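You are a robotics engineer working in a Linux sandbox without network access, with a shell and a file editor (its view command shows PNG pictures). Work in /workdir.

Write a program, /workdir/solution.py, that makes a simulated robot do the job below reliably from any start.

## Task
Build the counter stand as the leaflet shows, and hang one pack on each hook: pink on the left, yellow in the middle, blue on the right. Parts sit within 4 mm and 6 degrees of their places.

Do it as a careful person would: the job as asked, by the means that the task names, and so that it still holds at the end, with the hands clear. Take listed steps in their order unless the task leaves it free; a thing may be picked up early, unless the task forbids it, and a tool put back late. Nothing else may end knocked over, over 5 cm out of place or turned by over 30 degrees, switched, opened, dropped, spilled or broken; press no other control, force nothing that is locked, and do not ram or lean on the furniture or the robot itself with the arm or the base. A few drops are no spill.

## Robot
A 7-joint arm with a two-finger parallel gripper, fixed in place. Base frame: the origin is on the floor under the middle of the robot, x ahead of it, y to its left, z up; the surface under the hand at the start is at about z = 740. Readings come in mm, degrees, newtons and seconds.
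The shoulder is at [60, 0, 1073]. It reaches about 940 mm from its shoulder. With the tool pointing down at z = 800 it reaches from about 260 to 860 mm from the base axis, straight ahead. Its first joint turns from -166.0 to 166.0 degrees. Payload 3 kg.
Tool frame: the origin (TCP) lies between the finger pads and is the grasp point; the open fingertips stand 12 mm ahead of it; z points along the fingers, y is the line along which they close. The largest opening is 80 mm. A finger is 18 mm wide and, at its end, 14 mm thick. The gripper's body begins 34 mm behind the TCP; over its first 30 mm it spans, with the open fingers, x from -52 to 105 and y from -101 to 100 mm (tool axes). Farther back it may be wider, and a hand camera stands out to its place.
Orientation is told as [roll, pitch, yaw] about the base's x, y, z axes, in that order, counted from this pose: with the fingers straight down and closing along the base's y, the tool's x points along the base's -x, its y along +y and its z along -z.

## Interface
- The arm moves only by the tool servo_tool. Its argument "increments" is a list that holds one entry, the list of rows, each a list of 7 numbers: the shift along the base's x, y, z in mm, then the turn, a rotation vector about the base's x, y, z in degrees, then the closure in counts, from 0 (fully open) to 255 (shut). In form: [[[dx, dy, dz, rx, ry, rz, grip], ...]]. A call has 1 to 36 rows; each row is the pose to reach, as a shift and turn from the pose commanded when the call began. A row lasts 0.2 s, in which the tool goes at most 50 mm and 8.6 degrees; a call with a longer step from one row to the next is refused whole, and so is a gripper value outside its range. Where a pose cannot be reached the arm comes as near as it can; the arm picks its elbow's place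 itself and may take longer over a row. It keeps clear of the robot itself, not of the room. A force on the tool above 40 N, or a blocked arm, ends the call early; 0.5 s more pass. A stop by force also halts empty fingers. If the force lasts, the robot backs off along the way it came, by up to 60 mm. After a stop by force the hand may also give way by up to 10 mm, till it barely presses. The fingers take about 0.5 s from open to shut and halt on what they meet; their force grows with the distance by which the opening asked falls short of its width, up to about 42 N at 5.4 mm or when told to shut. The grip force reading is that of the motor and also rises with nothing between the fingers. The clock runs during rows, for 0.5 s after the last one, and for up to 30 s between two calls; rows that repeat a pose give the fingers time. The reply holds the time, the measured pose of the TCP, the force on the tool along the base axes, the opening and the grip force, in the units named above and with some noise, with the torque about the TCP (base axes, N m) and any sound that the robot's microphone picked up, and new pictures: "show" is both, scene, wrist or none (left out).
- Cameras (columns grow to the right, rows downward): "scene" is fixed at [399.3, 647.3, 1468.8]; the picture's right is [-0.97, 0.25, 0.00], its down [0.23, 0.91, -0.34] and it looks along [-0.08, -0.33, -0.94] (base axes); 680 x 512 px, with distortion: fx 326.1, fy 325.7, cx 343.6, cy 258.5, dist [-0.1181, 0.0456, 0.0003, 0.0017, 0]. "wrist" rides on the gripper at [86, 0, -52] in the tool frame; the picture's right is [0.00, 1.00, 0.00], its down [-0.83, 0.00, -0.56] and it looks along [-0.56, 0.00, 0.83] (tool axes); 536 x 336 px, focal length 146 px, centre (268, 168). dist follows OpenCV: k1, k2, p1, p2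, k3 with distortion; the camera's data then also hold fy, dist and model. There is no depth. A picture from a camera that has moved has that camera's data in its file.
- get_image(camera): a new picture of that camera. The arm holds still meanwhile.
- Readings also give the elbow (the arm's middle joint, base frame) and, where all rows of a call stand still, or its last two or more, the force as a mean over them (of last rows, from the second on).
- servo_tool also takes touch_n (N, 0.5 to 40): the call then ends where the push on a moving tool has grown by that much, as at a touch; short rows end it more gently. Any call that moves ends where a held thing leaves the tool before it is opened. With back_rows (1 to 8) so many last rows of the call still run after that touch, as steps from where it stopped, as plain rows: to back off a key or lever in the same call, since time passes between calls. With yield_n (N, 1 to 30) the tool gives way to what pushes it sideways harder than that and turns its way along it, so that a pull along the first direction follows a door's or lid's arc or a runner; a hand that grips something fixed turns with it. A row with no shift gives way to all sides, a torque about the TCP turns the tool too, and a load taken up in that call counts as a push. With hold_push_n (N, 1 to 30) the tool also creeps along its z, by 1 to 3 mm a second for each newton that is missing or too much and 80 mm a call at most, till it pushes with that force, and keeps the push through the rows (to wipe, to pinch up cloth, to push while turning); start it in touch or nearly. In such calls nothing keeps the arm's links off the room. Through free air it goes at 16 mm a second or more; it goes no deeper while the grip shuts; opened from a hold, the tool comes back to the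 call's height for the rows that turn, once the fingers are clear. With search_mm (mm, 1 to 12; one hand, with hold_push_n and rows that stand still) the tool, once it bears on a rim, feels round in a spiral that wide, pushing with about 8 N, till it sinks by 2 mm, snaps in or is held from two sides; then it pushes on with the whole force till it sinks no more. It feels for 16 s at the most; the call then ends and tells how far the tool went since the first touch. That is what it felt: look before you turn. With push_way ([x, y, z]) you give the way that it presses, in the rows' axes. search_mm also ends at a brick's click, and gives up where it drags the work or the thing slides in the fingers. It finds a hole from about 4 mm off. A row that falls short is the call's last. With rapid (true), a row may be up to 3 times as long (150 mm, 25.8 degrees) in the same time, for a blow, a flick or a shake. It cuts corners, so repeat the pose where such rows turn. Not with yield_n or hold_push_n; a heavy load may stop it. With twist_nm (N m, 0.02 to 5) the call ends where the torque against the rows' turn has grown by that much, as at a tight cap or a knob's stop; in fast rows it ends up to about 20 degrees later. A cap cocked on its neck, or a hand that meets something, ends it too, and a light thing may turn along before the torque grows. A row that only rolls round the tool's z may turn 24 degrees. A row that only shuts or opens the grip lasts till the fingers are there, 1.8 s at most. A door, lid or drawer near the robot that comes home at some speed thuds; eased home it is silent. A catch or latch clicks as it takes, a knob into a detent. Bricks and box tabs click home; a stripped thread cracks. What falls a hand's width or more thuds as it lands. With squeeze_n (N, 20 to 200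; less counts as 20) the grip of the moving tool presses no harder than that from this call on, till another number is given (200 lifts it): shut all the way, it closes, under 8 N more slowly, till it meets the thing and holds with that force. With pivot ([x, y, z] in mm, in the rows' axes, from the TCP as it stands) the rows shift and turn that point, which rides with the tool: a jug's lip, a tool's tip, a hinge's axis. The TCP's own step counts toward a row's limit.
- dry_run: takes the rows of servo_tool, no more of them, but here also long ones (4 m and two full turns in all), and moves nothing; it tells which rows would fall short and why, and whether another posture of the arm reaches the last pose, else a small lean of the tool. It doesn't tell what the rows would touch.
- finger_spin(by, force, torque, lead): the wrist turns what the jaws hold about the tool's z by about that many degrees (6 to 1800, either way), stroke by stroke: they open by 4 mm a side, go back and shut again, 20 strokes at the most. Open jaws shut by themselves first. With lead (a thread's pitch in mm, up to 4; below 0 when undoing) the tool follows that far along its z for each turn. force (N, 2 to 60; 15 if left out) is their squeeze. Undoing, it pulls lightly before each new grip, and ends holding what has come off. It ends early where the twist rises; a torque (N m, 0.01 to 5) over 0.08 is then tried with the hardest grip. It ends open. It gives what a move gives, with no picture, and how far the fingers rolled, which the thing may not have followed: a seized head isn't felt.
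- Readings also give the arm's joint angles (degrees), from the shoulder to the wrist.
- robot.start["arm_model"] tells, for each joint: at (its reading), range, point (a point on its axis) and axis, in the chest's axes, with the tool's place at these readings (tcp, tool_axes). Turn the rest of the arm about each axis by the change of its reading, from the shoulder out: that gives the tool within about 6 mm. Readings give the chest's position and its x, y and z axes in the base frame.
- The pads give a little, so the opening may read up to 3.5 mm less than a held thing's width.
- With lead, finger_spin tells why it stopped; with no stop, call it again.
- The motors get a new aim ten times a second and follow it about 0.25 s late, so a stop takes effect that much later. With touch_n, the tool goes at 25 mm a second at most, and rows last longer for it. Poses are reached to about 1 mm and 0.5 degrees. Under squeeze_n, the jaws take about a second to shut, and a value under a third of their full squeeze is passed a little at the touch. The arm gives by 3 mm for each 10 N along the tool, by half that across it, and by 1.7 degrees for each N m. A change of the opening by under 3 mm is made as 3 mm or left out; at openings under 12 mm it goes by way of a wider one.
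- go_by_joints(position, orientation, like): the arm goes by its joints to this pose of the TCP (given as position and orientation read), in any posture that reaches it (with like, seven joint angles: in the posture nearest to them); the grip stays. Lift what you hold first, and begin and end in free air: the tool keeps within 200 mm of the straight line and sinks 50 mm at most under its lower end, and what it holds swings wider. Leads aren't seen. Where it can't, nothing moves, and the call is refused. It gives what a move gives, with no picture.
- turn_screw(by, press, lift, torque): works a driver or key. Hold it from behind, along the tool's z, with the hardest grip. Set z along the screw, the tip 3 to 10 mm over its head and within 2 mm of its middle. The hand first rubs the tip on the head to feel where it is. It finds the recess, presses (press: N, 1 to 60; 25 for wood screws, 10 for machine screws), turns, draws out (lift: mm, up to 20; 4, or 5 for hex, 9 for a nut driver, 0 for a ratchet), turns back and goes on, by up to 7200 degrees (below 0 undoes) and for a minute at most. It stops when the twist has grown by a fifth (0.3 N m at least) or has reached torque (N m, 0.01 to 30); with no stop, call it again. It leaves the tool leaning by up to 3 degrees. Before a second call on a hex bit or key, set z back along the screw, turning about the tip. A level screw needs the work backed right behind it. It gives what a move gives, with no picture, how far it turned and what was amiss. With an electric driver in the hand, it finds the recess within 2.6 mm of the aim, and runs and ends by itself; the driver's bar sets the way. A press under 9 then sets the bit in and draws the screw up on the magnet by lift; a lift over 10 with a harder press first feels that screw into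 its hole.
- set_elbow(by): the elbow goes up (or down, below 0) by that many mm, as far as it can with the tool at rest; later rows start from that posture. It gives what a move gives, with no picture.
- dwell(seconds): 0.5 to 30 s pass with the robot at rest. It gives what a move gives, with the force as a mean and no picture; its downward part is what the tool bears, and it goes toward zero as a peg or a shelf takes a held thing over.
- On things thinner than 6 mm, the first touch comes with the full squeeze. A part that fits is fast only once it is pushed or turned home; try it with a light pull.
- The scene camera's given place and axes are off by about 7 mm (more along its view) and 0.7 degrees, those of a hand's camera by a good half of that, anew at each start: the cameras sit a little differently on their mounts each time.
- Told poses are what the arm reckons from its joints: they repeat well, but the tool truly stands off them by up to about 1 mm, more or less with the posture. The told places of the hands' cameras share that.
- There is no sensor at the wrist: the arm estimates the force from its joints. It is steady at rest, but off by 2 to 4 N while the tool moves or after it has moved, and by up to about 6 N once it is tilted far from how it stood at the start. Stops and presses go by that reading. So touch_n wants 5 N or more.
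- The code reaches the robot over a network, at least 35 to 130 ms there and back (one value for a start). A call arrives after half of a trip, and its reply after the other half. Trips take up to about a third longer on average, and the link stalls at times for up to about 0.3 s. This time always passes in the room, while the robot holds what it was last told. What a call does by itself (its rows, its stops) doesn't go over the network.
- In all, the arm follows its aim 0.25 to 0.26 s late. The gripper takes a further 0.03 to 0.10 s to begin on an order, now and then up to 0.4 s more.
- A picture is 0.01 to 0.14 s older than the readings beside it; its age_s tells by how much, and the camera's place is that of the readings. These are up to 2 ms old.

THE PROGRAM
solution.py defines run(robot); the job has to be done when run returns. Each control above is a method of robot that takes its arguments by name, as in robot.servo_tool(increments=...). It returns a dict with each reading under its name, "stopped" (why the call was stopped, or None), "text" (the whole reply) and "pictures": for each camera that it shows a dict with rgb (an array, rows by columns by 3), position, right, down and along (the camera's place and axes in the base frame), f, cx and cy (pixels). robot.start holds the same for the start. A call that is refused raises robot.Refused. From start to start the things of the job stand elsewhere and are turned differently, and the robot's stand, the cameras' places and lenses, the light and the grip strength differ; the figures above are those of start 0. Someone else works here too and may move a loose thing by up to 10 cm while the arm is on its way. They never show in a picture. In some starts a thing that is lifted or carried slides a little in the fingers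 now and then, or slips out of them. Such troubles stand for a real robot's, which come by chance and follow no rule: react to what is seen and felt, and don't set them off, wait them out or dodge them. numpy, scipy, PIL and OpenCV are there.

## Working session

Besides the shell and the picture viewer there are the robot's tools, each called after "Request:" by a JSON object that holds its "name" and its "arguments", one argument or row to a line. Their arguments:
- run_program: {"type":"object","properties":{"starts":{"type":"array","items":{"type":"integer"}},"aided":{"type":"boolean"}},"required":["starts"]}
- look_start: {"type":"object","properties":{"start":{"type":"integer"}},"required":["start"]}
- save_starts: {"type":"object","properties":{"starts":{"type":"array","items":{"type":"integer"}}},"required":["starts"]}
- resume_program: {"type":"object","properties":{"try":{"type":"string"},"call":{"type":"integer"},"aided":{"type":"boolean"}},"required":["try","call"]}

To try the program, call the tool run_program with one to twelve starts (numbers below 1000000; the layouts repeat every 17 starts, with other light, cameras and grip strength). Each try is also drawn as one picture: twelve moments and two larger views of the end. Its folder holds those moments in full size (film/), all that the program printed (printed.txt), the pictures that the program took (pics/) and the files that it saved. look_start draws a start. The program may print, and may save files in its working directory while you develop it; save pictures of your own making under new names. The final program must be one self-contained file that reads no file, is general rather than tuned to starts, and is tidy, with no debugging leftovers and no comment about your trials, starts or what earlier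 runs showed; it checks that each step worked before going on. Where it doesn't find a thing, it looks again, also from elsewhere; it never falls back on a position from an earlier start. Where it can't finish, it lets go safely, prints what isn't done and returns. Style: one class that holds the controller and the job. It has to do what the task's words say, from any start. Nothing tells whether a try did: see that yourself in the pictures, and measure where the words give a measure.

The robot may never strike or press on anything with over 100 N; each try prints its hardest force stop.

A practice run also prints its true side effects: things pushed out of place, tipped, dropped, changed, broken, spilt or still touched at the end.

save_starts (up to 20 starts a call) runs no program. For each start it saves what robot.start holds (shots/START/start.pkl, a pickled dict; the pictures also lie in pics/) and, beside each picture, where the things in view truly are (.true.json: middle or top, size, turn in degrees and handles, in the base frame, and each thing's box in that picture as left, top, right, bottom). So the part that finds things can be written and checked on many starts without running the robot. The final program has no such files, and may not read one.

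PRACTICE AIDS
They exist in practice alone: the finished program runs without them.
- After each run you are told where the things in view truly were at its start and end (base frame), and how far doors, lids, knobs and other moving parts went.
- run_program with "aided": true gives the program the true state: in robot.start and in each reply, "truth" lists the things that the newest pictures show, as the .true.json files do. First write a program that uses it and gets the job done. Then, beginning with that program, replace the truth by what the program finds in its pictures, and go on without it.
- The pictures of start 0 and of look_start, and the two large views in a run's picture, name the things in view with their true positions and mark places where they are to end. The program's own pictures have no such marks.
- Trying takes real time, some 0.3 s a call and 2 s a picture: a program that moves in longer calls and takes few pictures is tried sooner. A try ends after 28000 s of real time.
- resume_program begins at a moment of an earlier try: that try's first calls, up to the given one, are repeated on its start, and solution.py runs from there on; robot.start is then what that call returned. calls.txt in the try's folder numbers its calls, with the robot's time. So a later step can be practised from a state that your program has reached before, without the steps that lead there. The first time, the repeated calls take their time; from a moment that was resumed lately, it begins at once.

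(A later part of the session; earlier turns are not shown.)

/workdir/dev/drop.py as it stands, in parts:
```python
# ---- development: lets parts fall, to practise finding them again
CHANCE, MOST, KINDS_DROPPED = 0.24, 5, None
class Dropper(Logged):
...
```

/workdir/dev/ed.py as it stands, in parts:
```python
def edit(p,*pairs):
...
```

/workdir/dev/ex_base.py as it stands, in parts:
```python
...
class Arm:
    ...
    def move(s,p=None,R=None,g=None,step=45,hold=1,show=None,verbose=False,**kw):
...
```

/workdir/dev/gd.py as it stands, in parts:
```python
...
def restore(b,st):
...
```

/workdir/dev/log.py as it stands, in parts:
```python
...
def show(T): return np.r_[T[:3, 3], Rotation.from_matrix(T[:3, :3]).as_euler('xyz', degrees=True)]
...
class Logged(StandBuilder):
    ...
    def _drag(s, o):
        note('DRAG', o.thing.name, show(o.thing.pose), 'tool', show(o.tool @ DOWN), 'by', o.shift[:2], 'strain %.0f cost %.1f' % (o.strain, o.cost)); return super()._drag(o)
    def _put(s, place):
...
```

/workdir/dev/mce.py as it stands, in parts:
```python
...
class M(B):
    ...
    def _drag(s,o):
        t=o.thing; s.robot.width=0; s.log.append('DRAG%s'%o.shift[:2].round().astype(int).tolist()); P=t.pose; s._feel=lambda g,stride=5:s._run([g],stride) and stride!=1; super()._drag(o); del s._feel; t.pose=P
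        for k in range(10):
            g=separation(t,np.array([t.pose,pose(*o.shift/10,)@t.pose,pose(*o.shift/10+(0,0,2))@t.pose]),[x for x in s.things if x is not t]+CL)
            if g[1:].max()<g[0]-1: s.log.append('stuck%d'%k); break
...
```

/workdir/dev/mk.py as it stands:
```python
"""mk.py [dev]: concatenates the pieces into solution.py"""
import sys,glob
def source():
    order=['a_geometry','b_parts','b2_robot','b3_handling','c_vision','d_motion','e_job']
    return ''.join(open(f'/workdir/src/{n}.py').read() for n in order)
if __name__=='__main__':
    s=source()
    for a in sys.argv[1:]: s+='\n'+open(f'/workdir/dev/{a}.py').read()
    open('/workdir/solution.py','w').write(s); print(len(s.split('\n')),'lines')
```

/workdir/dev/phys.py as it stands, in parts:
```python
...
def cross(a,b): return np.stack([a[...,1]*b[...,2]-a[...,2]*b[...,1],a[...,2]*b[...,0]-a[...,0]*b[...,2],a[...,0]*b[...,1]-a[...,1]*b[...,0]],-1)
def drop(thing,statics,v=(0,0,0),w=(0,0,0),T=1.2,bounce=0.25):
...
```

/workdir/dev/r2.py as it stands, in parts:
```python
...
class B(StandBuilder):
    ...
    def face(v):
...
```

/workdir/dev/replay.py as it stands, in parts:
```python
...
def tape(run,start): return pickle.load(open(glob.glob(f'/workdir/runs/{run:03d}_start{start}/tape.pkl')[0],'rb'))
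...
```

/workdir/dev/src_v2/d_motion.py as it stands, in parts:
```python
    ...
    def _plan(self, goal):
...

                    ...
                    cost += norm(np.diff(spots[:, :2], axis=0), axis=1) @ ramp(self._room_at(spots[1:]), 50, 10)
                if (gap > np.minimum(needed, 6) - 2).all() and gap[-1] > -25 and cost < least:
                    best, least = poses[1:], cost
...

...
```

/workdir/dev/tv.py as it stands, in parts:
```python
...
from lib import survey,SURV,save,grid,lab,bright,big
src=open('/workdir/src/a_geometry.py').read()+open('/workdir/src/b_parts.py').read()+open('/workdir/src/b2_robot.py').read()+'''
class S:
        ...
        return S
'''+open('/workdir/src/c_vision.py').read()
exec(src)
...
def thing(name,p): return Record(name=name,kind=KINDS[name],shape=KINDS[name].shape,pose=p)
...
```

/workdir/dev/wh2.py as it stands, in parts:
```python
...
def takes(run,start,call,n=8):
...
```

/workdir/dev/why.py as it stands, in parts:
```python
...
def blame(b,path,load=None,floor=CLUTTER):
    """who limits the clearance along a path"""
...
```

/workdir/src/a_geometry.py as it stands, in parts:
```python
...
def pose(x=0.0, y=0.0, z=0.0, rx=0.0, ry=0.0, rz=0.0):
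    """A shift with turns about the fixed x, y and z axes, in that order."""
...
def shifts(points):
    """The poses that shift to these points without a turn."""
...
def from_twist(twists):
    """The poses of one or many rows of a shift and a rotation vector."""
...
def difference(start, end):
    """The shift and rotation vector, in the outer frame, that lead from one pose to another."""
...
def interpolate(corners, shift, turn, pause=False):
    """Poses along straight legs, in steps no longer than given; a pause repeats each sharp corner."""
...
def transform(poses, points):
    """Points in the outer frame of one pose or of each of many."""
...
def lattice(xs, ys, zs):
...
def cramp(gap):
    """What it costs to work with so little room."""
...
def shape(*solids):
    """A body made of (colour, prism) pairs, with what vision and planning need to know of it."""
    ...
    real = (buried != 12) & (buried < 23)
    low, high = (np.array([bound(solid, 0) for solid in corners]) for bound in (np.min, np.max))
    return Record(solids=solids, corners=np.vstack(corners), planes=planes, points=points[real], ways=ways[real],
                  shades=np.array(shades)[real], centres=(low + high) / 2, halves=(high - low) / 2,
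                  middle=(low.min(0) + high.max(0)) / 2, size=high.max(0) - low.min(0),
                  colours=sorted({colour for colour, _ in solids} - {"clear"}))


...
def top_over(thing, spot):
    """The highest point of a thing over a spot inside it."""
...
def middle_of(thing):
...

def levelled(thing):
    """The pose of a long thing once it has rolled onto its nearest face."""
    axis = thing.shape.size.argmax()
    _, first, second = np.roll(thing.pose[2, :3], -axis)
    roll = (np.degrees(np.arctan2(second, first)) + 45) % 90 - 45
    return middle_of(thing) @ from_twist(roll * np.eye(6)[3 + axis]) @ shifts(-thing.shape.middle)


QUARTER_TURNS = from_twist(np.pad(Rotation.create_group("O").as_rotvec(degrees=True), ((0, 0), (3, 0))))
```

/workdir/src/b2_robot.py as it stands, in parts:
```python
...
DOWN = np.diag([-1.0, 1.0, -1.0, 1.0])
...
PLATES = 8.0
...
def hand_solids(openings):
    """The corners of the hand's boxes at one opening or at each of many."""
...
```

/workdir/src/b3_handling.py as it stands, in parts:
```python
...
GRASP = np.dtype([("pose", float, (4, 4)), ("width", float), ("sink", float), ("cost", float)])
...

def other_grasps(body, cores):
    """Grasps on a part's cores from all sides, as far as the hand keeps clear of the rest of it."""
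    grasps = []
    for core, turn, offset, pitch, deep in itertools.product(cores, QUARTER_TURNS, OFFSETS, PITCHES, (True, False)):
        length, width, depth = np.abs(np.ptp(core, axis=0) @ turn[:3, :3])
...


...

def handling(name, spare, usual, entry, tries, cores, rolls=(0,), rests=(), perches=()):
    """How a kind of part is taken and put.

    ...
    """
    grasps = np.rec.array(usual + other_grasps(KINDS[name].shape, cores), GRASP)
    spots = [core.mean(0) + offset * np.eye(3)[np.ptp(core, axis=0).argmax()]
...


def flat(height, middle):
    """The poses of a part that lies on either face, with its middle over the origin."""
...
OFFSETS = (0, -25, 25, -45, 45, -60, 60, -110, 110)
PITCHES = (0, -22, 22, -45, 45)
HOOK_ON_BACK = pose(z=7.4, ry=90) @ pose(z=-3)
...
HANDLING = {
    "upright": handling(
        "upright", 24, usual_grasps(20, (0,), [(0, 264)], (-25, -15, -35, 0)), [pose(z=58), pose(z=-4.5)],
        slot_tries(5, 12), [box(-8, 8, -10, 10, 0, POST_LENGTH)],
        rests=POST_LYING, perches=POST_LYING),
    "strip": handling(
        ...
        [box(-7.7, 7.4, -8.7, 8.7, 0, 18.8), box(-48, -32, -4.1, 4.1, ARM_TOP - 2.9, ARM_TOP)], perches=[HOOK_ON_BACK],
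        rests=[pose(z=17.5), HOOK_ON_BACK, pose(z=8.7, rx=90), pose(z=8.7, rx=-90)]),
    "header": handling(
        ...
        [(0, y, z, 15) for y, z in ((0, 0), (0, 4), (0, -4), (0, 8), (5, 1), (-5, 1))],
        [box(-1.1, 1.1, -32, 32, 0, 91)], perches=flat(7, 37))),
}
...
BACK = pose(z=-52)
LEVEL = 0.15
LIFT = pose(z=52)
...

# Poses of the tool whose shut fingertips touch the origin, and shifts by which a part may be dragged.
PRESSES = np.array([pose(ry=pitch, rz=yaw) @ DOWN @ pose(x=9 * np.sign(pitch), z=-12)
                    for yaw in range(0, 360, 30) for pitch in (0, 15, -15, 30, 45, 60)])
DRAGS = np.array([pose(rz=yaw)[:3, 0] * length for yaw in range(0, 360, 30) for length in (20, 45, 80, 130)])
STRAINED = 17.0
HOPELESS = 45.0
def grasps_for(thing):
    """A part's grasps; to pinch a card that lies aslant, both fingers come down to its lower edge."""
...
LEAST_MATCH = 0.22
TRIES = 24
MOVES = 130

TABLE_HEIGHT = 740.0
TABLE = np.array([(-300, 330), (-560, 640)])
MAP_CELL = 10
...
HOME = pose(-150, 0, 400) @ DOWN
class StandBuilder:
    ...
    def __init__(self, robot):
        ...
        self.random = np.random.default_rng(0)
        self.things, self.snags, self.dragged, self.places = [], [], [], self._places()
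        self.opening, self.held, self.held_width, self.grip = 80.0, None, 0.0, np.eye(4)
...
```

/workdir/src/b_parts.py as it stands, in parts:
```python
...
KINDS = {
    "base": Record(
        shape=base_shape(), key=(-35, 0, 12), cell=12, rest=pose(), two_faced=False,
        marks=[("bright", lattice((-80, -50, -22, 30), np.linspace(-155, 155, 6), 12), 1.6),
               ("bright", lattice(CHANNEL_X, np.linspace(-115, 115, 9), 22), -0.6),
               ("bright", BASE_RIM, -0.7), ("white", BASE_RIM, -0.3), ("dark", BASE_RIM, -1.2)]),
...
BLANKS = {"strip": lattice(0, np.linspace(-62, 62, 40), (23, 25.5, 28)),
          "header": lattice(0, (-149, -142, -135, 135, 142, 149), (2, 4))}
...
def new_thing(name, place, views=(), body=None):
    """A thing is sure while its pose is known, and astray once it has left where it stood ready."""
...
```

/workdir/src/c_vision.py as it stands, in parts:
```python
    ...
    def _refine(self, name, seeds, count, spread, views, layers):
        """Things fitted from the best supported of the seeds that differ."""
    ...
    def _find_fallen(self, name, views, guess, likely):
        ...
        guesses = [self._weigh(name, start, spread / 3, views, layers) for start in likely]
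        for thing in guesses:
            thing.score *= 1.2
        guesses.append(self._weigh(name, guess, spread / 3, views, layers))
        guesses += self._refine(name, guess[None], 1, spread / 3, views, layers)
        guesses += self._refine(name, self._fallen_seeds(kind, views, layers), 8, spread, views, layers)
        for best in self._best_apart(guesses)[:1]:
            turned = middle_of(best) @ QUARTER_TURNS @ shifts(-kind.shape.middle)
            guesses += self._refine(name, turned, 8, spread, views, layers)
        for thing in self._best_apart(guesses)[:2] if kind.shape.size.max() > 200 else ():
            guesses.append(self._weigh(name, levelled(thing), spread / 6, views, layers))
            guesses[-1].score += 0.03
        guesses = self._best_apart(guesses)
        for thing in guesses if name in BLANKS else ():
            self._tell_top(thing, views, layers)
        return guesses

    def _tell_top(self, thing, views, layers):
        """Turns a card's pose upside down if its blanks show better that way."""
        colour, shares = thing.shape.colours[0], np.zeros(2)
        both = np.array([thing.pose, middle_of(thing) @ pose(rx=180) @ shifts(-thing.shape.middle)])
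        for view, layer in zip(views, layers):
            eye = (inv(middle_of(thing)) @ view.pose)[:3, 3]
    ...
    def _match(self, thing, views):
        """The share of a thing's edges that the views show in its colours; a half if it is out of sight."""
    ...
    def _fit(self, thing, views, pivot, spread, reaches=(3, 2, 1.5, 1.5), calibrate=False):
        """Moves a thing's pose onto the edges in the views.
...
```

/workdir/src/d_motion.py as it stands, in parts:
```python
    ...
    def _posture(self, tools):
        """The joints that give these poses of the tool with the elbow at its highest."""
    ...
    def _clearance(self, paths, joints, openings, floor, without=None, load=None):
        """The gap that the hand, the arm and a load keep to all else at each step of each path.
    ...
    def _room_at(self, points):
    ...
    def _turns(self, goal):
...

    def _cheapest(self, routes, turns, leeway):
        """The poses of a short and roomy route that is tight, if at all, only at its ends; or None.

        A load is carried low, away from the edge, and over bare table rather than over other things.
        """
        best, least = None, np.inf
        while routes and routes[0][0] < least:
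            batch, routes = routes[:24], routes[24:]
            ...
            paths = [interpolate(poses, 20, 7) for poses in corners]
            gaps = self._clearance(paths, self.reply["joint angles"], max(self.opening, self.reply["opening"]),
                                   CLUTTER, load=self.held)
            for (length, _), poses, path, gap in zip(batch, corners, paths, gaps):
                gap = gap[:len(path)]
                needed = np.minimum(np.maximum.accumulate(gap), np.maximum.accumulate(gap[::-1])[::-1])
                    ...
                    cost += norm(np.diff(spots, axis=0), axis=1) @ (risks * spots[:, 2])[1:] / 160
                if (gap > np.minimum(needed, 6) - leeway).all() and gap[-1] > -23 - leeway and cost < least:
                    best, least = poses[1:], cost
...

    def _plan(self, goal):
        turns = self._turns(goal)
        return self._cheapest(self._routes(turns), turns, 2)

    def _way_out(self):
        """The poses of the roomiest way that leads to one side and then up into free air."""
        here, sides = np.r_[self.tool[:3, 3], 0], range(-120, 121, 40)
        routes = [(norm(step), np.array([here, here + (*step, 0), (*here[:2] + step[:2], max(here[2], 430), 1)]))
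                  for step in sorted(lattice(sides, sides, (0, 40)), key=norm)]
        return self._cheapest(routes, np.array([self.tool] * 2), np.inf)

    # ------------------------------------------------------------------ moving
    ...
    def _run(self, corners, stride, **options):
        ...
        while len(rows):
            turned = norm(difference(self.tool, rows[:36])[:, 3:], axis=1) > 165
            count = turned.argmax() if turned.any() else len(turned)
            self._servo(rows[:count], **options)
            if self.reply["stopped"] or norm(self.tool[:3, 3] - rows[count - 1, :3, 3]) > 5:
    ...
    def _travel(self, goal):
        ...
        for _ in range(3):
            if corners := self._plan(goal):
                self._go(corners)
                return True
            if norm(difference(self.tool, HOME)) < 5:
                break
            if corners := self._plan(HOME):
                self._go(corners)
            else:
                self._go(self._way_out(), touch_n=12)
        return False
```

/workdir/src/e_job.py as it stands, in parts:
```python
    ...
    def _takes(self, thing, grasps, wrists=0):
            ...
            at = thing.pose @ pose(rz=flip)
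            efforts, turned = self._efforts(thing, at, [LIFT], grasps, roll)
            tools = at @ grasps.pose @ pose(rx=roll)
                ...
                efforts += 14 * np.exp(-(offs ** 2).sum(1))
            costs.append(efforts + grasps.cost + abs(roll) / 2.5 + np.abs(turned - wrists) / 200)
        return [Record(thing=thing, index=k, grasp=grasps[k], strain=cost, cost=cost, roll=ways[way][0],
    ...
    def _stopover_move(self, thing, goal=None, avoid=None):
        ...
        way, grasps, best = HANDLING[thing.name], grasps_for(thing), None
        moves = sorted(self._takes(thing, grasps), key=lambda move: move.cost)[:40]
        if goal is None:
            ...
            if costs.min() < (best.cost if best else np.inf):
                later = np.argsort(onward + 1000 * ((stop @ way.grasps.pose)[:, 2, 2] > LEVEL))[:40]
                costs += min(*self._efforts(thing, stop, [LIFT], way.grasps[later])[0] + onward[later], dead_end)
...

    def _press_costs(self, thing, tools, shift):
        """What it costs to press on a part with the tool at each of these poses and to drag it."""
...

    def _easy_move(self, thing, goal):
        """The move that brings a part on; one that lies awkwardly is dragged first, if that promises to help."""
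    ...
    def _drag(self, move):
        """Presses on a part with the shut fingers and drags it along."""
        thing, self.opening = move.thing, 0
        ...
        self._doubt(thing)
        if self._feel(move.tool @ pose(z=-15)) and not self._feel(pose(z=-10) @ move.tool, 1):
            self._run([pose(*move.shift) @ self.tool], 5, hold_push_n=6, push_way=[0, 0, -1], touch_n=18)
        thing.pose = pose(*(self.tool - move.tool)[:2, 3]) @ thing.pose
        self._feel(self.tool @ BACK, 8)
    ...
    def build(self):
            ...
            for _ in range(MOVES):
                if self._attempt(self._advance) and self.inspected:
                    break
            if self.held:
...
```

```bash
cd /tmp; cat e1.txt e2.txt | awk '{k=$3; sub(/#.*/,"",k); if(k=="pink"||k=="yellow"||k=="blue")k="pack"; n[k]++; if($1=="BAD")b[k]++; if($1=="OFF")o[k]++; if($0~/DRAG/&&$1=="OK")d[k]++} END{for(k in n)print k,n[k],"bad",b[k]+0,"off",o[k]+0,"ok with drag",d[k]+0}'; cat e1.txt e2.txt | grep 'DRAG\|^BAD\|^OFF' | cut -c1-125
```

```text
strip 12 bad 0 off 0 ok with drag 2
hook 72 bad 5 off 0 ok with drag 36
upright 16 bad 0 off 0 ok with drag 4
pack 72 bad 4 off 0 ok with drag 12
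header 12 bad 0 off 0 ok with drag 3
bar 26 bad 0 off 0 ok with drag 4
OK  1 upright#0 L0 [70,-47,10] +y0 DRAG[20,0] up:11(t0) 9s
OK  12 hook#6 L0 [-108,-129,15] +y32 DRAG[0,-20] DRAG[-69,40] NOWAY NOWAY NOWAY NOWAY [NFW] DRAG[-113,65] NOWAY NOWAY [NFW] D
OK  13 hook#6 L0 [-96,-221,17] -y14 DRAG[40,-69] stuck8 ho:38(t22) ->[-210,10,9] ho:19(t22) 24s
OK  15 blue#7 L0 [-160,-321,60] +z29 DRAG[45,0] bl:27(t28s) ->[0,103,306] bl:9(t90) 15s
OK  22 hook#11 L0 [-159,-154,9] +y0 DRAG[-22,39] ho:13(t22) 8s
OK  35 header#17 L0 [-76,432,6] -x7 DRAG[0,45] he:18(t0s) ->[30,-122,300] he:2(t90) 17s
OK  43 strip#2 L12 [-75,-1,21] -x15 DRAG[45,0] st:17(t0s) ->[18,-140,300] !4 st:0(t90) ba:2(t0) 16s
OK  45 bar#3 L12 [-132,-6,11] +z0 DRAG[-39,22] ba:3(t0) 13s
OK  47 hook#4 L12 [-45,-277,18] -z0 DRAG[-17,10] ho:16(t22) ->[-212,7,7] ho:7(t0) 23s
OK  49 hook#5 L12 [-213,-115,7] -y5 DRAG[23,39] ho:27(t22) ->[-207,12,7] ho:16(t68) 21s
OK  50 hook#6 L12 [-64,-301,9] +y0 DRAG[20,0] stuck4 ho:23(t0) ->[0,-143,306] ho:6(t0) 22s
OK  51 hook#6 L12 [-56,-373,13] -z44 DRAG[-20,0] DRAG[0,80] ho:39(t0) ->[-192,30,9] ho:19(t22) 35s
OK  57 yellow#9 L12 [-116,-177,23] -x10 DRAG[-69,40] stuck0 DRAG[-113,65] stuck0 DRAG[23,-39] DRAG[0,-45] ye:26(t8s) ->[19,-1
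OK  60 hook#11 L12 [-129,-227,13] +y42 DRAG[-65,113] ho:21(t0) ->[-3,140,306] ho:7(t0) 13s
OK  61 hook#11 L12 [-39,-437,13] -z47 DRAG[-45,0] DRAG[40,69] stuck7 DRAG[-40,69] ho:37(t1) ->[-210,10,9] ho:19(t22) 20s
OK  65 hook#13 L12 [-57,-103,47] -x0 DRAG[0,-130] ho:3(t24) 9s
OK  71 yellow#16 L12 [-205,-354,23] +x24 DRAG[-10,17] DRAG[0,130] ye:25(t9s) ->[32,-122,306] ye:9(t90) 21s
OK  76 upright#1 L2 [-120,-186,14] +y16 DRAG[-45,0] up:30(t27) ->[0,282,309] up:0(t90) 20s
OK  83 hook#4 L2 [-93,-225,34] -x0 DRAG[23,39] ho:26(t0) NOWAY NOWAY [NFW] DRAG[0,-130] stuck1 DRAG[0,-45] ho:22(t0) ->[-150,
OK  86 hook#6 L2 [-54,-269,34] -x0 DRAG[-17,10] ho:19(t0) ->[-3,-142,306] ho:6(t90) 15s
BAD 87 hook#6 L2 [-52,-236,12] -z38 bl:6 ->[32,-122,306] pi:6 ->[0,103,306] FAULT[  97.  -39. -120.  106.  -32.   77. -160.] 
OK  89 blue#7 L2 [-117,-98,31] -y18 DRAG[-113,-65] stuck9 bl:25(t22s) ->[0,103,306] bl:9(t90) 18s
OK  93 yellow#9 L2 [-73,-2,74] +z15 DRAG[-10,17] DRAG[0,-130] ye:9(t50) 22s
OK  97 hook#11 L2 [-116,-423,7] -y5 DRAG[10,-17] ho:30(t0) ->[1,-143,306] ho:6(t90) 15s
OK  99 hook#12 L2 [-40,-315,8] -z35 DRAG[-10,-17] DRAG[-65,-113] stuck9 ho:21(t30) ->[-3,-142,306] ho:6(t90) 20s
OK  100 hook#13 L2 [-53,-194,9] +y41 DRAG[-10,-17] DRAG[23,-39] stuck3 DRAG[0,-130] ho:29(t0) ->[1,-143,306] ho:6(t90) 32s
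OK  101 hook#13 L2 [-103,-147,18] +y10 NOWAY !1 DRAG[-69,40] stuck1 DRAG[-17,-10] ho:104(t3) ->[-180,160,9] NOWAY NOWAY ho:34
OK  109 header#17 L2 [-71,395,20] -x27 DRAG[0,80] he:26(t0s) 13s
OK  111 upright#0 L7 [-57,-178,10] +y0 DRAG[-130,0] up:13(t0) 11s
OK  117 bar#3 L7 [-79,194,8] -x0 [met] [met] DRAG[20,0] [met] DRAG[-80,0] ba:21(t45) 83s
OK  120 hook#5 L7 [-62,-312,7] +y5 DRAG[0,-20] DRAG[-10,-17] ho:98(t1) ->[-210,10,9] ho:39(t0) ->[0,-143,306] ho:16(t68) 40s
OK  121 hook#5 L7 [-119,-74,9] -y0 DRAG[-80,0] ho:30(t0) ->[3,142,306] ho:16(t68) 17s
OK  122 hook#6 L7 [-124,-35,31] +x33 DRAG[-69,-40] ho:21(t0) ->[1,137,306] ho:6(t90) 22s
OK  123 hook#6 L7 [-135,14,6] -z30 DRAG[-40,69] ho:30(t30) ->[-2,-143,306] ho:15(t68) 13s
OK  124 blue#7 L7 [-46,-95,32] -x24 DRAG[0,-130] bl:14(t5s) 15s
OK  133 hook#11 L7 [-80,-404,18] -y37 DRAG[-10,-17] ho:40(t3) ->[-193,30,9] ho:19(t22) 18s
BAD 134 hook#12 L7 [142,35,7] -y5 !2 [no hook] !2 [no hook] 9s
OK  136 hook#13 L7 [-129,-3,6] -z30 DRAG[-80,0] ho:32(t30) ->[-2,-143,306] ho:8(t68) 17s
OK  137 hook#13 L7 [-127,170,16] +y12 DRAG[-45,0] ho:21(t22) ->[-208,7,7] ho:8(t68) 28s
OK  151 strip#2 L1 [-130,4,1] +x0 DRAG[-22,39] st:18(t0s) ->[18,140,300] st:0(t90) 21s
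OK  152 bar#3 L1 [-69,0,20] +x0 DRAG[0,80] ba:16(t1) ->[10,140,303] ba:3(t90) 21s
OK  154 hook#4 L1 [-95,-360,34] -x0 DRAG[39,22] ho:20(t0) ->[-183,10,7] ho:11(t45) 15s
OK  155 hook#4 L1 [-23,-349,29] -z16 DRAG[-39,22] DRAG[-40,-69] stuck8 DRAG[0,-45] ho:26(t30) ->[1,137,306] ho:6(t90) 22s
OK  156 hook#5 L1 [-47,-380,34] -x35 DRAG[-45,0] ho:22(t22) ->[-210,9,7] ho:15(t45) 16s
OK  157 hook#5 L1 [-56,87,21] +y0 DRAG[-40,69] ho:28(t0) ->[-3,-142,306] ho:15(t45) 17s
OK  158 hook#6 L1 [-37,-302,12] +y18 DRAG[-10,-17] FAULT[ 10.  27.   3. 126.  26.  16. 122.] DRAG[-10,-17] DRAG[-39,-23] ho:1
OK  159 hook#6 L1 [-76,-282,7] +y5 DRAG[10,-17] DRAG[0,-45] ho:101(t22) ->[-210,10,9] ho:29(t0) ->[1,137,306] ho:6(t90) 32s
OK  162 pink#8 L1 [-145,-345,24] +x22 DRAG[0,-80] pi:30(t20s) ->[32,-122,306] pi:9(t90) 9s
OK  163 pink#8 L1 [-72,97,60] +z4 DRAG[0,80] DRAG[-80,0] pi:24(t0s) ->[0,103,306] pi:9(t90) 24s
OK  164 yellow#9 L1 [-96,-282,16] -x22 DRAG[0,-130] DRAG[0,-20] ye:29(t5s) ->[19,-108,306] ye:9(t90) 22s
BAD 165 yellow#9 L1 [-32,12,20] -x0 [no yellow] [no yellow] 11s
BAD 169 hook#11 L1 [-53,-75,109] +x39 ho:47(t95) NOWAY NOWAY [NFW] ho:61(t95) NOWAY NOWAY [NFW] ho:75(t95) NOWAY NOWAY [NFW] 
OK  173 hook#13 L1 [-53,-197,12] -y15 DRAG[-40,-69] stuck0 DRAG[-39,-23] ho:29(t0) ->[-2,143,306] ho:6(t90) 19s
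OK  177 pink#15 L1 [-140,-345,26] -x29 DRAG[0,130] pi:14(t5s) 7s
OK  178 yellow#16 L1 [-171,-348,23] +x20 DRAG[0,-80] ye:26(t2s) ->[32,122,306] ye:9(t90) 10s
OK  181 header#17 L1 [-257,160,6] +x8 DRAG[80,0] stuck5 he:23(t2s) ->[0,105,300] he:2(t90) 17s
OK  182 upright#0 L15 [-82,-184,14] -x0 DRAG[-45,0] up:104(t0) ->[-210,-132,8] up:14(t0) 32s
OK  188 bar#3 L15 [-73,205,11] -z0 [met] [met] DRAG[0,-20] DRAG[-80,0] ba:18(t0) ->[0,130,303] ba:3(t90) 58s
OK  190 hook#4 L15 [-102,-339,18] +y17 DRAG[45,0] stuck9 DRAG[0,45] ho:26(t22) ->[-210,10,9] ho:14(t22) 30s
OK  191 hook#4 L15 [-190,-177,24] +y41 DRAG[0,80] ho:22(t0) ->[0,-143,306] ho:8(t22) 14s
BAD 192 hook#5 L15 [13,80,20] -y5 ho:3 ->[-180,10,18] ho:2(t19) [no hook] NOWAY NOWAY BLIND [no hook] 41s
OK  194 hook#6 L15 [32,-43,14] -z42 !1 !5 DRAG[69,-40] NOWAY NOWAY NOWAY ho:29(t1) ->[3,142,306] ho:6(t90) 22s
OK  195 hook#6 L15 [-45,-385,17] -y45 DRAG[0,-45] ho:51(t22) ->[-210,10,9] ho:19(t22) 16s
BAD 196 blue#7 L15 [-30,-80,20] -x0 NOWAY [no blue] [no blue] 13s
BAD 201 yellow#9 L15 [-38,-2,20] -x0 [no yellow] [no yellow] 12s
OK  204 hook#11 L15 [-44,-402,31] +x50 DRAG[-17,-10] stuck9 DRAG[-22,39] ho:15(t12) 10s
BAD 206 hook#12 L15 [153,81,7] -z30 DRAG[0,20] NOWAY [NFW] DRAG[0,20] DRAG[0,-20] DRAG[0,20] DRAG[0,-20] DRAG[0,20] DRAG[0,-2
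OK  209 hook#13 L15 [-146,2,13] -y21 DRAG[-45,0] ho:21(t0) ->[3,142,306] ho:6(t90) 18s
BAD 212 pink#15 L15 [-66,52,63] +y42 DRAG[0,20] DRAG[0,130] stuck0 DRAG[0,130] stuck0 DRAG[0,80] stuck0 DRAG[0,130] stuck0 DR
OK  214 yellow#16 L15 [-207,-375,20] +x36 DRAG[-20,0] DRAG[0,80] DRAG[0,130] ye:21(t11s) 14s
```

```bash
cd /workdir/dev; cp -r ../src src_v3; cat ed.py; ./py <<'E'
from ed import edit
edit('a_geometry',
('''    low, high = (np.array([bound(solid, 0) for solid in corners]) for bound in (np.min, np.max))
''','''    low, high = (np.array([bound(solid, 0) for solid in corners]) for bound in (np.min, np.max))
    centres = (low + high) / 2
'''),
('''shades=np.array(shades)[real], centres=(low + high) / 2, halves=(high - low) / 2,
''','''shades=np.array(shades)[real], centres=centres, halves=(high - low) / 2,
                  balance=np.average(centres, 0, (high - low).prod(1)),
'''),
('''def levelled(thing):
    """The pose of a long thing once it has rolled onto its nearest face."""
    axis = thing.shape.size.argmax()
    _, first, second = np.roll(thing.pose[2, :3], -axis)
    roll = (np.degrees(np.arctan2(second, first)) + 45) % 90 - 45
    return middle_of(thing) @ from_twist(roll * np.eye(6)[3 + axis]) @ shifts(-thing.shape.middle)
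''','''def turned(thing, turns):
    """A thing's poses after turns about its own middle."""
    return middle_of(thing) @ turns @ shifts(-thing.shape.middle)


def levelled(thing):
    """The pose of a long thing once it has rolled onto its nearest face."""
    axis = thing.shape.size.argmax()
    _, first, second = np.roll(thing.pose[2, :3], -axis)
    roll = (np.degrees(np.arctan2(second, first)) + 45) % 90 - 45
    return turned(thing, from_twist(roll * np.eye(6)[3 + axis]))
'''))
edit('c_vision',
('''            turned = middle_of(best) @ QUARTER_TURNS @ shifts(-kind.shape.middle)
            guesses += self._refine(name, turned, 8, spread, views, layers)
''','''            guesses += self._refine(name, turned(best, QUARTER_TURNS), 8, spread, views, layers)
'''),
('''        for thing in guesses if name in BLANKS else ():
            self._tell_top(thing, views, layers)
        return guesses

    def _tell_top(self, thing, views, layers):
        """Turns a card's pose upside down if its blanks show better that way."""
        colour, shares = thing.shape.colours[0], np.zeros(2)
        both = np.array([thing.pose, middle_of(thing) @ pose(rx=180) @ shifts(-thing.shape.middle)])
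''','''        for thing in guesses:
            if name in BLANKS:
                self._tell_top_by_blanks(thing, views, layers)
            elif name == "bar":
                self._tell_top_by_edges(thing, views)
        return guesses

    def _tell_top_by_edges(self, thing, views):
        """Turns a part's pose upside down if its edges show better that way."""
        both = [new_thing(thing.name, start) for start in (thing.pose, turned(thing, pose(rx=180)))]
        for guess in both:
            self._fit(guess, views, middle_of(guess), (1, 1, 1, 0.5, 2, 0.5))
        thing.pose = max(both, key=lambda guess: self._match(guess, views)).pose

    def _tell_top_by_blanks(self, thing, views, layers):
        """Turns a card's pose upside down if its blanks show better that way."""
        colour, shares = thing.shape.colours[0], np.zeros(2)
        both = np.array([thing.pose, turned(thing, pose(rx=180))])
'''))
edit('d_motion',
('''        """The poses of the roomiest way that leads to one side and then up into free air."""
        here, sides = np.r_[self.tool[:3, 3], 0], range(-120, 121, 40)
        routes = [(norm(step), np.array([here, here + (*step, 0), (*here[:2] + step[:2], max(here[2], 430), 1)]))
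                  for step in sorted(lattice(sides, sides, (0, 40)), key=norm)]
        return self._cheapest(routes, np.array([self.tool] * 2), np.inf)
''','''        """The poses of the roomiest way out: back the way the tool came, or to one side and then up."""
        tool, sides = self.tool, range(-120, 121, 40)
        ways = [[pose(x, y, z) @ tool, pose(x, y, max(430 - tool[2, 3], z)) @ tool]
                for x, y, z in lattice(sides, sides, (0, 40))]
        if self.ways_in:
            ways.append(self.ways_in.pop()[::-1])
        paths = [interpolate([tool, *way], 20, 7) for way in ways]
        costs = [len(path) + (cramp(gap[:len(path)]) ** 2).sum() for path, gap in zip(paths, self._route_gaps(paths))]
        return ways[np.argmin(costs)]
'''),
('''    def _cheapest(self, routes, turns, leeway):
        """The poses of a short and roomy route that is tight, if at all, only at its ends; or None.

        A load is carried low, away from the edge, and over bare table rather than over other things.
        """
        best, least = None, np.inf
''','''    def _route_gaps(self, paths):
        opening = max(self.opening, self.reply["opening"])
        return self._clearance(paths, self.reply["joint angles"], opening, CLUTTER, load=self.held)

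    def _plan(self, goal):
        """The poses of a short and roomy route that is tight, if at all, only at its ends; or None.

        A load is carried low, away from the edge, and over bare table rather than over other things.
        """
        turns = self._turns(goal)
        routes, best, least = self._routes(turns), None, np.inf
'''),
('''            gaps = self._clearance(paths, self.reply["joint angles"], max(self.opening, self.reply["opening"]),
                                   CLUTTER, load=self.held)
            for (length, _), poses, path, gap in zip(batch, corners, paths, gaps):
''','''            for (length, _), poses, path, gap in zip(batch, corners, paths, self._route_gaps(paths)):
'''),
('''np.minimum(needed, 6) - leeway).all() and gap[-1] > -23 - leeway and''','''np.minimum(needed, 6) - 2).all() and gap[-1] > -25 and'''),
('''    def _plan(self, goal):
        turns = self._turns(goal)
        return self._cheapest(self._routes(turns), turns, 2)

''',''),
('''            turned = norm(difference(self.tool, rows[:36])[:, 3:], axis=1) > 165
            count = turned.argmax() if turned.any() else len(turned)
''','''            too_far = norm(difference(self.tool, rows[:36])[:, 3:], axis=1) > 165
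            count = too_far.argmax() if too_far.any() else len(too_far)
'''),
('''            if corners := self._plan(goal):
                self._go(corners)
''','''            if corners := self._plan(goal):
                self.ways_in.append([self.tool, *corners])
                self._go(corners)
'''),
('''            if corners := self._plan(HOME):
                self._go(corners)
''','''            if corners := self._plan(HOME):
                self.ways_in = []
                self._go(corners)
'''))
edit('b3_handling',
('''def other_grasps(body, cores):''','''def blister_grasps():
    """Grasps on a pack's blister, with the fingertips just off the card."""
    turns = [turn for turn in QUARTER_TURNS if turn[0, 2] < -0.5 and abs(turn[2, 1]) > 0.5]
    return [(pose(1.7, 0, 34) @ turn @ pose(ry=pitch) @ pose(x=8 * np.sign(pitch), z=-12.3), 42, 0, 7 + abs(pitch) / 3)
            for turn in turns for pitch in (0, -12, 12)]


def other_grasps(body, cores, pitches):'''),
('OFFSETS, PITCHES, (True, False))','OFFSETS, pitches, (True, False))'),
('''def handling(name, spare, usual, entry, tries, cores, rolls=(0,), rests=(), perches=()):''',
'''def handling(name, spare, usual, entry, tries, cores, rolls=(0,), rests=(), perches=(), pitches=5, special=()):'''),
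('''np.rec.array(usual + other_grasps(KINDS[name].shape, cores), GRASP)''','''np.rec.array([*usual, *special, *other_grasps(KINDS[name].shape, cores, PITCHES[:pitches])], GRASP)'''),
('PITCHES = (0, -22, 22, -45, 45)','PITCHES = (0, -22, 22, -45, 45, -11, 11, -33, 33)'),
('pose(z=8.7, rx=90), pose(z=8.7, rx=-90)]),','pose(z=8.7, rx=90), pose(z=8.7, rx=-90)], pitches=9),'),
('perches=flat(7, 37))),','perches=flat(7, 37), special=blister_grasps())),'),
('''# Poses of the tool whose shut fingertips touch the origin, and shifts by which a part may be dragged.''',
'''# Poses of the tool whose shut fingertips touch the origin; ways in which a part may be dragged, and how far.'''),
('''DRAGS = np.array([pose(rz=yaw)[:3, 0] * length for yaw in range(0, 360, 30) for length in (20, 45, 80, 130)])
''','''DRAG_WAYS = np.array([pose(rz=yaw)[:3, 0] for yaw in range(0, 360, 30)])
DRAG_LENGTHS = (20, 45, 80, 130)
'''),
('TRIES = 24\nMOVES = 130\n','TRIES = 24\nMOVES = 130\nPATIENCE = 4500.0\n'),
('self.things, self.snags, self.dragged, self.places = [], [], [], self._places()','self.things, self.snags, self.dragged, self.ways_in, self.places = [], [], [], [], self._places()'))
s=open('/workdir/src/e_job.py').read()
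a=s.index('    def _press_costs'); z=s.index('    def _easy_move')
s=s[:a]+'''    def _drag_costs(self, thing, tools, shift):
        """What it costs to drag a part with the tool from each of these poses, and to draw the tool back."""
        slide = shifts(np.linspace((0, 0, 0), shift, 2 + int(norm(shift) / 20)))
        back = interpolate([np.eye(4), BACK], 26, 7)
        paths = np.concatenate([slide @ tools[:, None], slide[-1] @ tools[:, None] @ back], 1)
        gaps = self._clearance(paths, self._posture(tools), 0, -6, thing).min(1)
        return np.where(gaps > -1, cramp(gaps), np.inf)

    def _touches(self, spots, count, without=None):
        """The best poses in which the shut fingertips come down to any of these spots, with their costs."""
        tools = (shifts(spots)[:, None] @ PRESSES).reshape(-1, 4, 4)
        paths = tools[:, None] @ interpolate([BACK, np.eye(4)], 26, 7)
        gaps = self._clearance(paths, self._posture(paths[:, 0]), 0, -6, without).min(1)
        costs = np.where(gaps > 0, cramp(gaps) / 2 + 8 * (1 + tools[:, 2, 2]), np.inf)
        best = np.argsort(costs + 5 * self.random.random(len(costs)))[:min(count, np.isfinite(costs).sum())]
        return tools[best], costs[best]

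    def _drag_starts(self, thing):
        """Yields each way to drag a part with the tool's poses for it: from behind the part, or pressing on it."""
        points, centre = (transform(thing.pose, own) for own in (thing.shape.points, thing.shape.balance[None]))
        low, centre = max(points[:, 2].min(), 0), centre[0]
        bulky = centre[2] - low > 3.5
        tops = np.array([top_over(thing, spot) for spot in HANDLING[thing.name].spots])
        presses, efforts = self._touches(tops, 16, thing)
        efforts += norm(presses[:, :2, 3] - centre[:2], axis=1) / 40 + 14 * bulky
        for way in DRAG_WAYS:
            yield way, presses, efforts, None
            if bulky:
                in_line = np.abs(np.cross(points - centre, way)[:, 2]) < 15
                rear = ((points[in_line] - centre) @ way).min()
                for height in {low + 3.5, max(low + 3.5, centre[2] - 5)}:
                    spots = np.r_[centre[:2], height] + np.outer(rear - np.array((14, 21)), way)
                    yield way, *self._touches(spots, 8), 7

    def _drag_move(self, thing):
        """The best move that drags a part to where it is easier to take, or None."""
        grasps, middle, moves, ends = grasps_for(thing), middle_of(thing)[:3, 3], [], {}
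        points = transform(thing.pose, thing.shape.points)
        table = cv2.convexHull(np.float32(np.argwhere(self.room) * MAP_CELL + TABLE[:, 0]))
        for (way, tools, efforts, run_up), length in itertools.product(self._drag_starts(thing), DRAG_LENGTHS):
            shift = way * length
            margin = cv2.pointPolygonTest(table, (middle + shift)[:2], True)
            if not len(tools) or margin < 50 or not self._can_shift(thing, thing.pose, shift):
                continue
            costs = efforts + self._drag_costs(thing, tools, shift + way * (run_up or 0)) / 2
            if costs.min() == np.inf:
                continue
            if tuple(shift) not in ends:
                end = pose(*shift) @ thing.pose
                strain = (self._efforts(thing, end, [LIFT], grasps)[0] + grasps.cost).min()
                ends[tuple(shift)] = min(strain, HOPELESS) if self._can_shift(thing, end, LIFT[:3, 3]) else HOPELESS
            rooms = self._room_at(points + np.linspace((0, 0, 0), shift, 8)[:, None])
            blocked = ((rooms == 0) & (points[:, 2] < PLATES - 2)).sum(1)
            repeats = sum(np.exp(-(norm(middle + shift - aim) / 40) ** 2) for aim in self.dragged)
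            cost = costs.min() + length / 40 - np.minimum(rooms[-1], 50).mean() / 6 + 15 * repeats
            moves.append(Record(thing=thing, tool=tools[costs.argmin()], shift=shift, run_up=run_up,
                                strain=ends[tuple(shift)], cost=cost + 3 * min(blocked.max() - blocked[0], 5)))
        return min(moves, key=lambda move: move.cost + move.strain, default=None)

'''+s[z:]
open('/workdir/src/e_job.py','w').write(s)
edit('e_job',
('''        """Presses on a part with the shut fingers and drags it along."""''','''        """Drags a part with the shut fingers: they push it from behind, or they press on it."""'''),
('''        if self._feel(move.tool @ pose(z=-15)) and not self._feel(pose(z=-10) @ move.tool, 1):
            self._run([pose(*move.shift) @ self.tool], 5, hold_push_n=6, push_way=[0, 0, -1], touch_n=18)
''','''        arrived = self._feel(move.tool @ pose(z=-15))
        if arrived and move.run_up:
            if not self._run([move.tool], 1.5, touch_n=8):
                self._run([self.tool @ pose(z=-1.5)], 2)
            self._feel(pose(*move.shift * (1 + move.run_up / norm(move.shift))) @ self.tool, 4)
        elif arrived and not self._feel(pose(z=-10) @ move.tool, 1):
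            self._run([pose(*move.shift) @ self.tool], 5, hold_push_n=6, push_way=[0, 0, -1], touch_n=18)
'''),
('''efforts, turned = self._efforts(thing, at, [LIFT], grasps, roll)''','''efforts, angles = self._efforts(thing, at, [LIFT], grasps, roll)'''),
('np.abs(turned - wrists) / 200','np.abs(angles - wrists) / 200'),
('''                if self._attempt(self._advance) and self.inspected:
''','''                if self._attempt(self._advance) and self.inspected or self.reply["clock"] > PATIENCE:
'''))
E
sed -i "s/'strain %.0f cost %.1f' % (o.strain, o.cost))/'strain %.0f cost %.1f' % (o.strain, o.cost), 'PUSH' if o.run_up else '')/" log.py
./py <<'E'
from wh2 import *
print({k:len(v.grasps) for k,v in HANDLING.items()})
for g in HANDLING['pink'].grasps[14:20]: print(show(g.pose).round(1), transform(g.pose,hand_solids(42)[[1,4]].reshape(-1,3)).min(0),transform(g.pose,hand_solids(42)[[1,4]].reshape(-1,3)).max(0))
for a in ((19,15,330),(19,15,232),(19,16,520),(19,2,409),(19,2,495)):
    b,t,G,T=takes(*a,3); t0=time.time(); b.dragged=[]; m=b._drag_move(t)
    print('   drag',m and (show(m.tool@DOWN).round(),m.shift.round(),m.run_up,round(m.strain),round(m.cost)),'%.0fs'%(time.time()-t0))
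for k in ('noway265','noway301'):
    S=pickle.load(open('/workdir/runs/019_start15/states.pkl','rb'))
E
```

```text
def edit(p,*pairs):
    p='/workdir/src/'+p+'.py' if '/' not in p else p; s=open(p).read()
    for a,b in pairs:
        assert s.count(a)==1,(p,a,s.count(a))
        s=s.replace(a,b)
    open(p,'w').write(s)
{'upright': 413, 'strip': 370, 'bar': 492, 'hook': 363, 'header': 340, 'pink': 220, 'yellow': 220, 'blue': 220}
[ 14.   0.  34.  90.  -0. -90.] [ 2. -9. -2.] [20.  9. 70.]
[  15.4    5.3   34.    90.    -0.  -102. ] [ 1.8 -4.8 -2. ] [23.1 16.6 70. ]
[ 15.4  -5.3  34.   90.    0.  -78. ] [  1.8 -16.6  -2. ] [23.1  4.8 70. ]
[ 14.  -0.  34. -90.  -0.  90.] [ 2. -9. -2.] [20.  9. 70.]
[ 15.4  -5.3  34.  -90.   -0.  102. ] [  1.8 -16.6  -2. ] [23.1  4.8 70. ]
[ 15.4   5.3  34.  -90.    0.   78. ] [ 1.8 -4.8 -2. ] [23.1 16.6 70. ]
hook [ -0.2 -83.3  32.1 179.9 -43.5 179.7] lift True
  take [ 45. -84.  24.  -0. -10. 180.] 8.200000000000001 21
   drag (array([ 34., -84.,  32.,   0., -15., 180.]), array([20.,  0.,  0.]), None, 9, 17) 4s
hook [ -28.7  -91.5   34.1  179.2  -30.5 -175.4] lift True
  take [-44. -93.  34.   1. -26.   4.] 17.4 27
   drag (array([-32., -92.,  56.,   0.,  30., 180.]), array([-45.,   0.,   0.]), None, 10, 22) 5s
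hook [ -16.3 -114.6   33.5  179.8  -29.2 -154. ] lift True
   drag None 2s
blue [ -66.  -196.2    7.7   75.4   87.7   -2.1] lift True
   drag (array([ -58., -311.,   16.,    0.,    0.,  120.]), array([ 0., 20.,  0.]), 7, 45, 0) 2s
blue [ -75.2 -295.8    7.7   72.2   88.1   -0.1] lift True
  take [ -70. -330.   23.   -1.   10.   18.] 42.0 11
  take [ -65. -328.   22.   -1.   -2.   18.] 42.0 15
  take [ -65. -328.   22.    1.    2. -162.] 42.0 16
   drag (array([ -64., -267.,   16.,    0.,    0.,  150.]), array([  -0., -130.,    0.]), 7, 7, -2) 3s
```

```bash
cd /workdir/dev; ./py <<'E'
from ed import edit
edit('b3_handling',('for yaw in range(0, 360, 30)])\nDRAG_LENGTHS','for yaw in range(0, 360, 15)])\nDRAG_LENGTHS'))
edit('e_job',('''            cost = costs.min() + length / 40 - np.minimum(rooms[-1], 50).mean() / 6 + 15 * repeats
            moves.append(Record(thing=thing, tool=tools[costs.argmin()], shift=shift, run_up=run_up,
                                strain=ends[tuple(shift)], cost=cost + 3 * min(blocked.max() - blocked[0], 5)))
''','''            strain = ends[tuple(shift)]
            cost = (costs.min() + length / (40 if strain < HOPELESS else -20) - np.minimum(rooms[-1], 50).mean() / 6
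                    + 15 * repeats + 2 * min(blocked.max() - blocked[0], 5))
            moves.append(Record(thing=thing, tool=tools[costs.argmin()], shift=shift, run_up=run_up, strain=strain,
                                cost=cost))
'''))
edit('/workdir/dev/mce.py',("s.log.append('DRAG%s'%o.shift","s.log.append(('PUSH%s' if o.run_up else 'DRAG%s')%o.shift"),
("        for k in range(10):\n","        if not o.run_up and t.shape.size.min()>5 and np.random.rand()<0.6: return s.log.append('slip')\n        for k in range(10):\n"))
E
export OMP_NUM_THREADS=1; (timeout 280 python3 mce.py 3 0 0 13 47 50 57 61 87 99 100 120 123 134 > /tmp/e1.txt 2>&1 &  timeout 280 python3 mce.py 3 0 0 159 162 164 165 173 190 192 196 201 206 212 > /tmp/e2.txt 2>&1; wait); cat /tmp/e1.txt /tmp/e2.txt | cut -c1-175
```

```text
OK  13 hook#6 L0 [-96,-221,17] -y14 PUSH[21,-77] FAULT[  36.   27.  -14.  127.   13.   28. -212.] ho:37(t11) ->[-196,33,9] ho:19(t22) 39s
OK  47 hook#4 L12 [-45,-277,18] -z0 DRAG[-20,0] ho:15(t22) ->[-212,7,7] ho:7(t0) 55s
OK  50 hook#6 L12 [-64,-301,9] +y0 ho:227(t11) ->[-210,10,9] ho:21(t0) ->[1,137,306] ho:6(t90) 33s
OK  57 yellow#9 L12 [-116,-177,23] -x10 PUSH[23,-39] PUSH[0,-45] ye:26(t8s) ->[19,-108,306] ye:9(t90) 28s
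OK  61 hook#11 L12 [-39,-437,13] -z47 DRAG[-19,-5] slip DRAG[-45,0] PUSH[21,77] ho:217(t1) ->[-210,10,9] ho:29(t0) ->[0,-137,306] ho:7(t0) 63s
OK  159 hook#6 L1 [-76,-282,7] +y5 DRAG[5,-19] slip DRAG[5,-19] slip DRAG[12,-43] stuck9 ho:223(t11) ->[-210,10,9] ho:24(t45) ->[1,-143,306] ho:6(t90) 68s
OK  162 pink#8 L1 [-145,-345,24] +x22 DRAG[0,-80] pi:30(t20s) ->[32,-122,306] pi:9(t90) 14s
OK  164 yellow#9 L1 [-96,-282,16] -x22 ye:30(t11) ->[32,-122,306] ye:9(t90) 6s
BAD 165 yellow#9 L1 [-32,12,20] -x0 [no yellow] [no yellow] 25s
```

```bash
cd /workdir/dev; ./py <<'E'
from ed import edit
edit('e_job',("> LEVEL))[:40]","> LEVEL))[:80]"),("key=lambda move: move.cost)[:40]","key=lambda move: move.cost)[:60]"))
edit('/workdir/dev/drop.py',("CHANCE, MOST, KINDS_DROPPED = 0.24, 5, None","CHANCE, MOST, KINDS_DROPPED = 0.4, 4, ('hook', 'pink', 'yellow', 'blue')\nPATIENCE = 2700"))
E
export OMP_NUM_THREADS=1; (timeout 280 python3 mce.py 3 0 0 50 159 > /tmp/e1.txt 2>&1 &  timeout 280 python3 fake.py 0 14 6 > /tmp/e2.txt 2>&1; wait); cat /tmp/e1.txt /tmp/e2.txt | cut -c1-275; ./py <<'E'
from st import *
import why, warnings; warnings.simplefilter('ignore')
S=pickle.load(open('/workdir/runs/019_start15/states.pkl','rb'))
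for k,way in (('noway301',[pose(-100,-84,400,0,0,90)@DOWN,pose(-16.9,-84.3,274.7,6.7,13.2,73)@DOWN,pose(48,-83.3,82.3,0,-15,180)@DOWN]),):
    b=Off(tape(19,15)); restore(b,S[k]); n=int(k[5:])-1
    b.reply=next(b.t[j][2] for j in range(n,-1,-1) if 'position' in b.t[j][2]); b.ways_in=[way]
    w=b._way_out(); print([show(x@DOWN).round() for x in w]); print(why.blame(b,interpolate([b.tool,*w],20,7)))
E
grep -h 'calls\|^real' /workdir/runs/019_*/printed.txt | cut -c1-60;  for s in 1 7; do grep '^  #' /workdir/runs/019_start$s/log.txt | grep -v photo | tail -1 | cut -c1-30; done
```

```text
OK  50 hook#6 L12 [-64,-301,9] +y0 ho:105(t11) ->[-210,10,9] PUSH[-20,0] ho:31(t1) ->[1,137,306] !6 ho:6(t90) 70s
The stand is built and the packs hang on their hooks.
0 up:0 up:0 st:3 !5 ba:1 ho:2 ho:2 ho:1 bl:9 pi:9 ye:9 ba:7(t0r-11) ho:1 ho:1 ho:4 bl:9 pi:9 ye:9 he:0 | rows 535s calls 235 pics 61 elbow 9 q3 46 cpu 28
The stand is built and the packs hang on their hooks.
14 up:0 up:0 he:13 ->[150, -20, 0] L4 L4 st:0(t0) ba:1 ho:2 ho:2 ho:1 bl:9 pi:9 ye:9 ba:4 ho:1 ho:1 ho:4 bl:9 pi:9 ye:9 he:1(t0) | rows 598s calls 258 pics 71 elbow 12 q3 42 cpu 41
The stand is built and the packs hang on their hooks.
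6 up:0 up:0 st:4(t1r-6) ba:0 ho:2 ho:2 ho:0 bl:9 pi:9 ye:9 ba:2 ho:1 ho:2 ho:4 bl:9 pi:9 ye:9 he:0 | rows 546s calls 236 pics 61 elbow 6 q3 44 cpu 28
[array([  30.,   35.,  124.,   -0.,  -15., -180.]), array([  30.,   35.,  430.,   -0.,  -15., -180.])]
start 6 end -6 min -6 at [  30.   35.  430.   -0.  -15. -180.] ease -6 q [  34.   49.   17.   27.  -14.  119. -183.] []
real 1665 cpu 251 calls 721 #79 the bar slipped out of the f
real 13137 cpu 1300 calls 6516 #63 the upright slipped out o
real 3520 cpu 506 calls 1706 #57 the strip slipped out of th
real 1952 cpu 285 calls 867 #29 the fingers met something on
real 2527 cpu 414 calls 1052 #159 the pink slipped out of th
real 2663 cpu 404 calls 1252 #30 the upright slipped out of 
  #719 1619s move [  0.7   0.5
  #1250 2839s move [  0.4   0.
```

```bash
cd /workdir/dev; pkill -f mce.py; python3 mk.py log drop
```

```text
2016 lines
```

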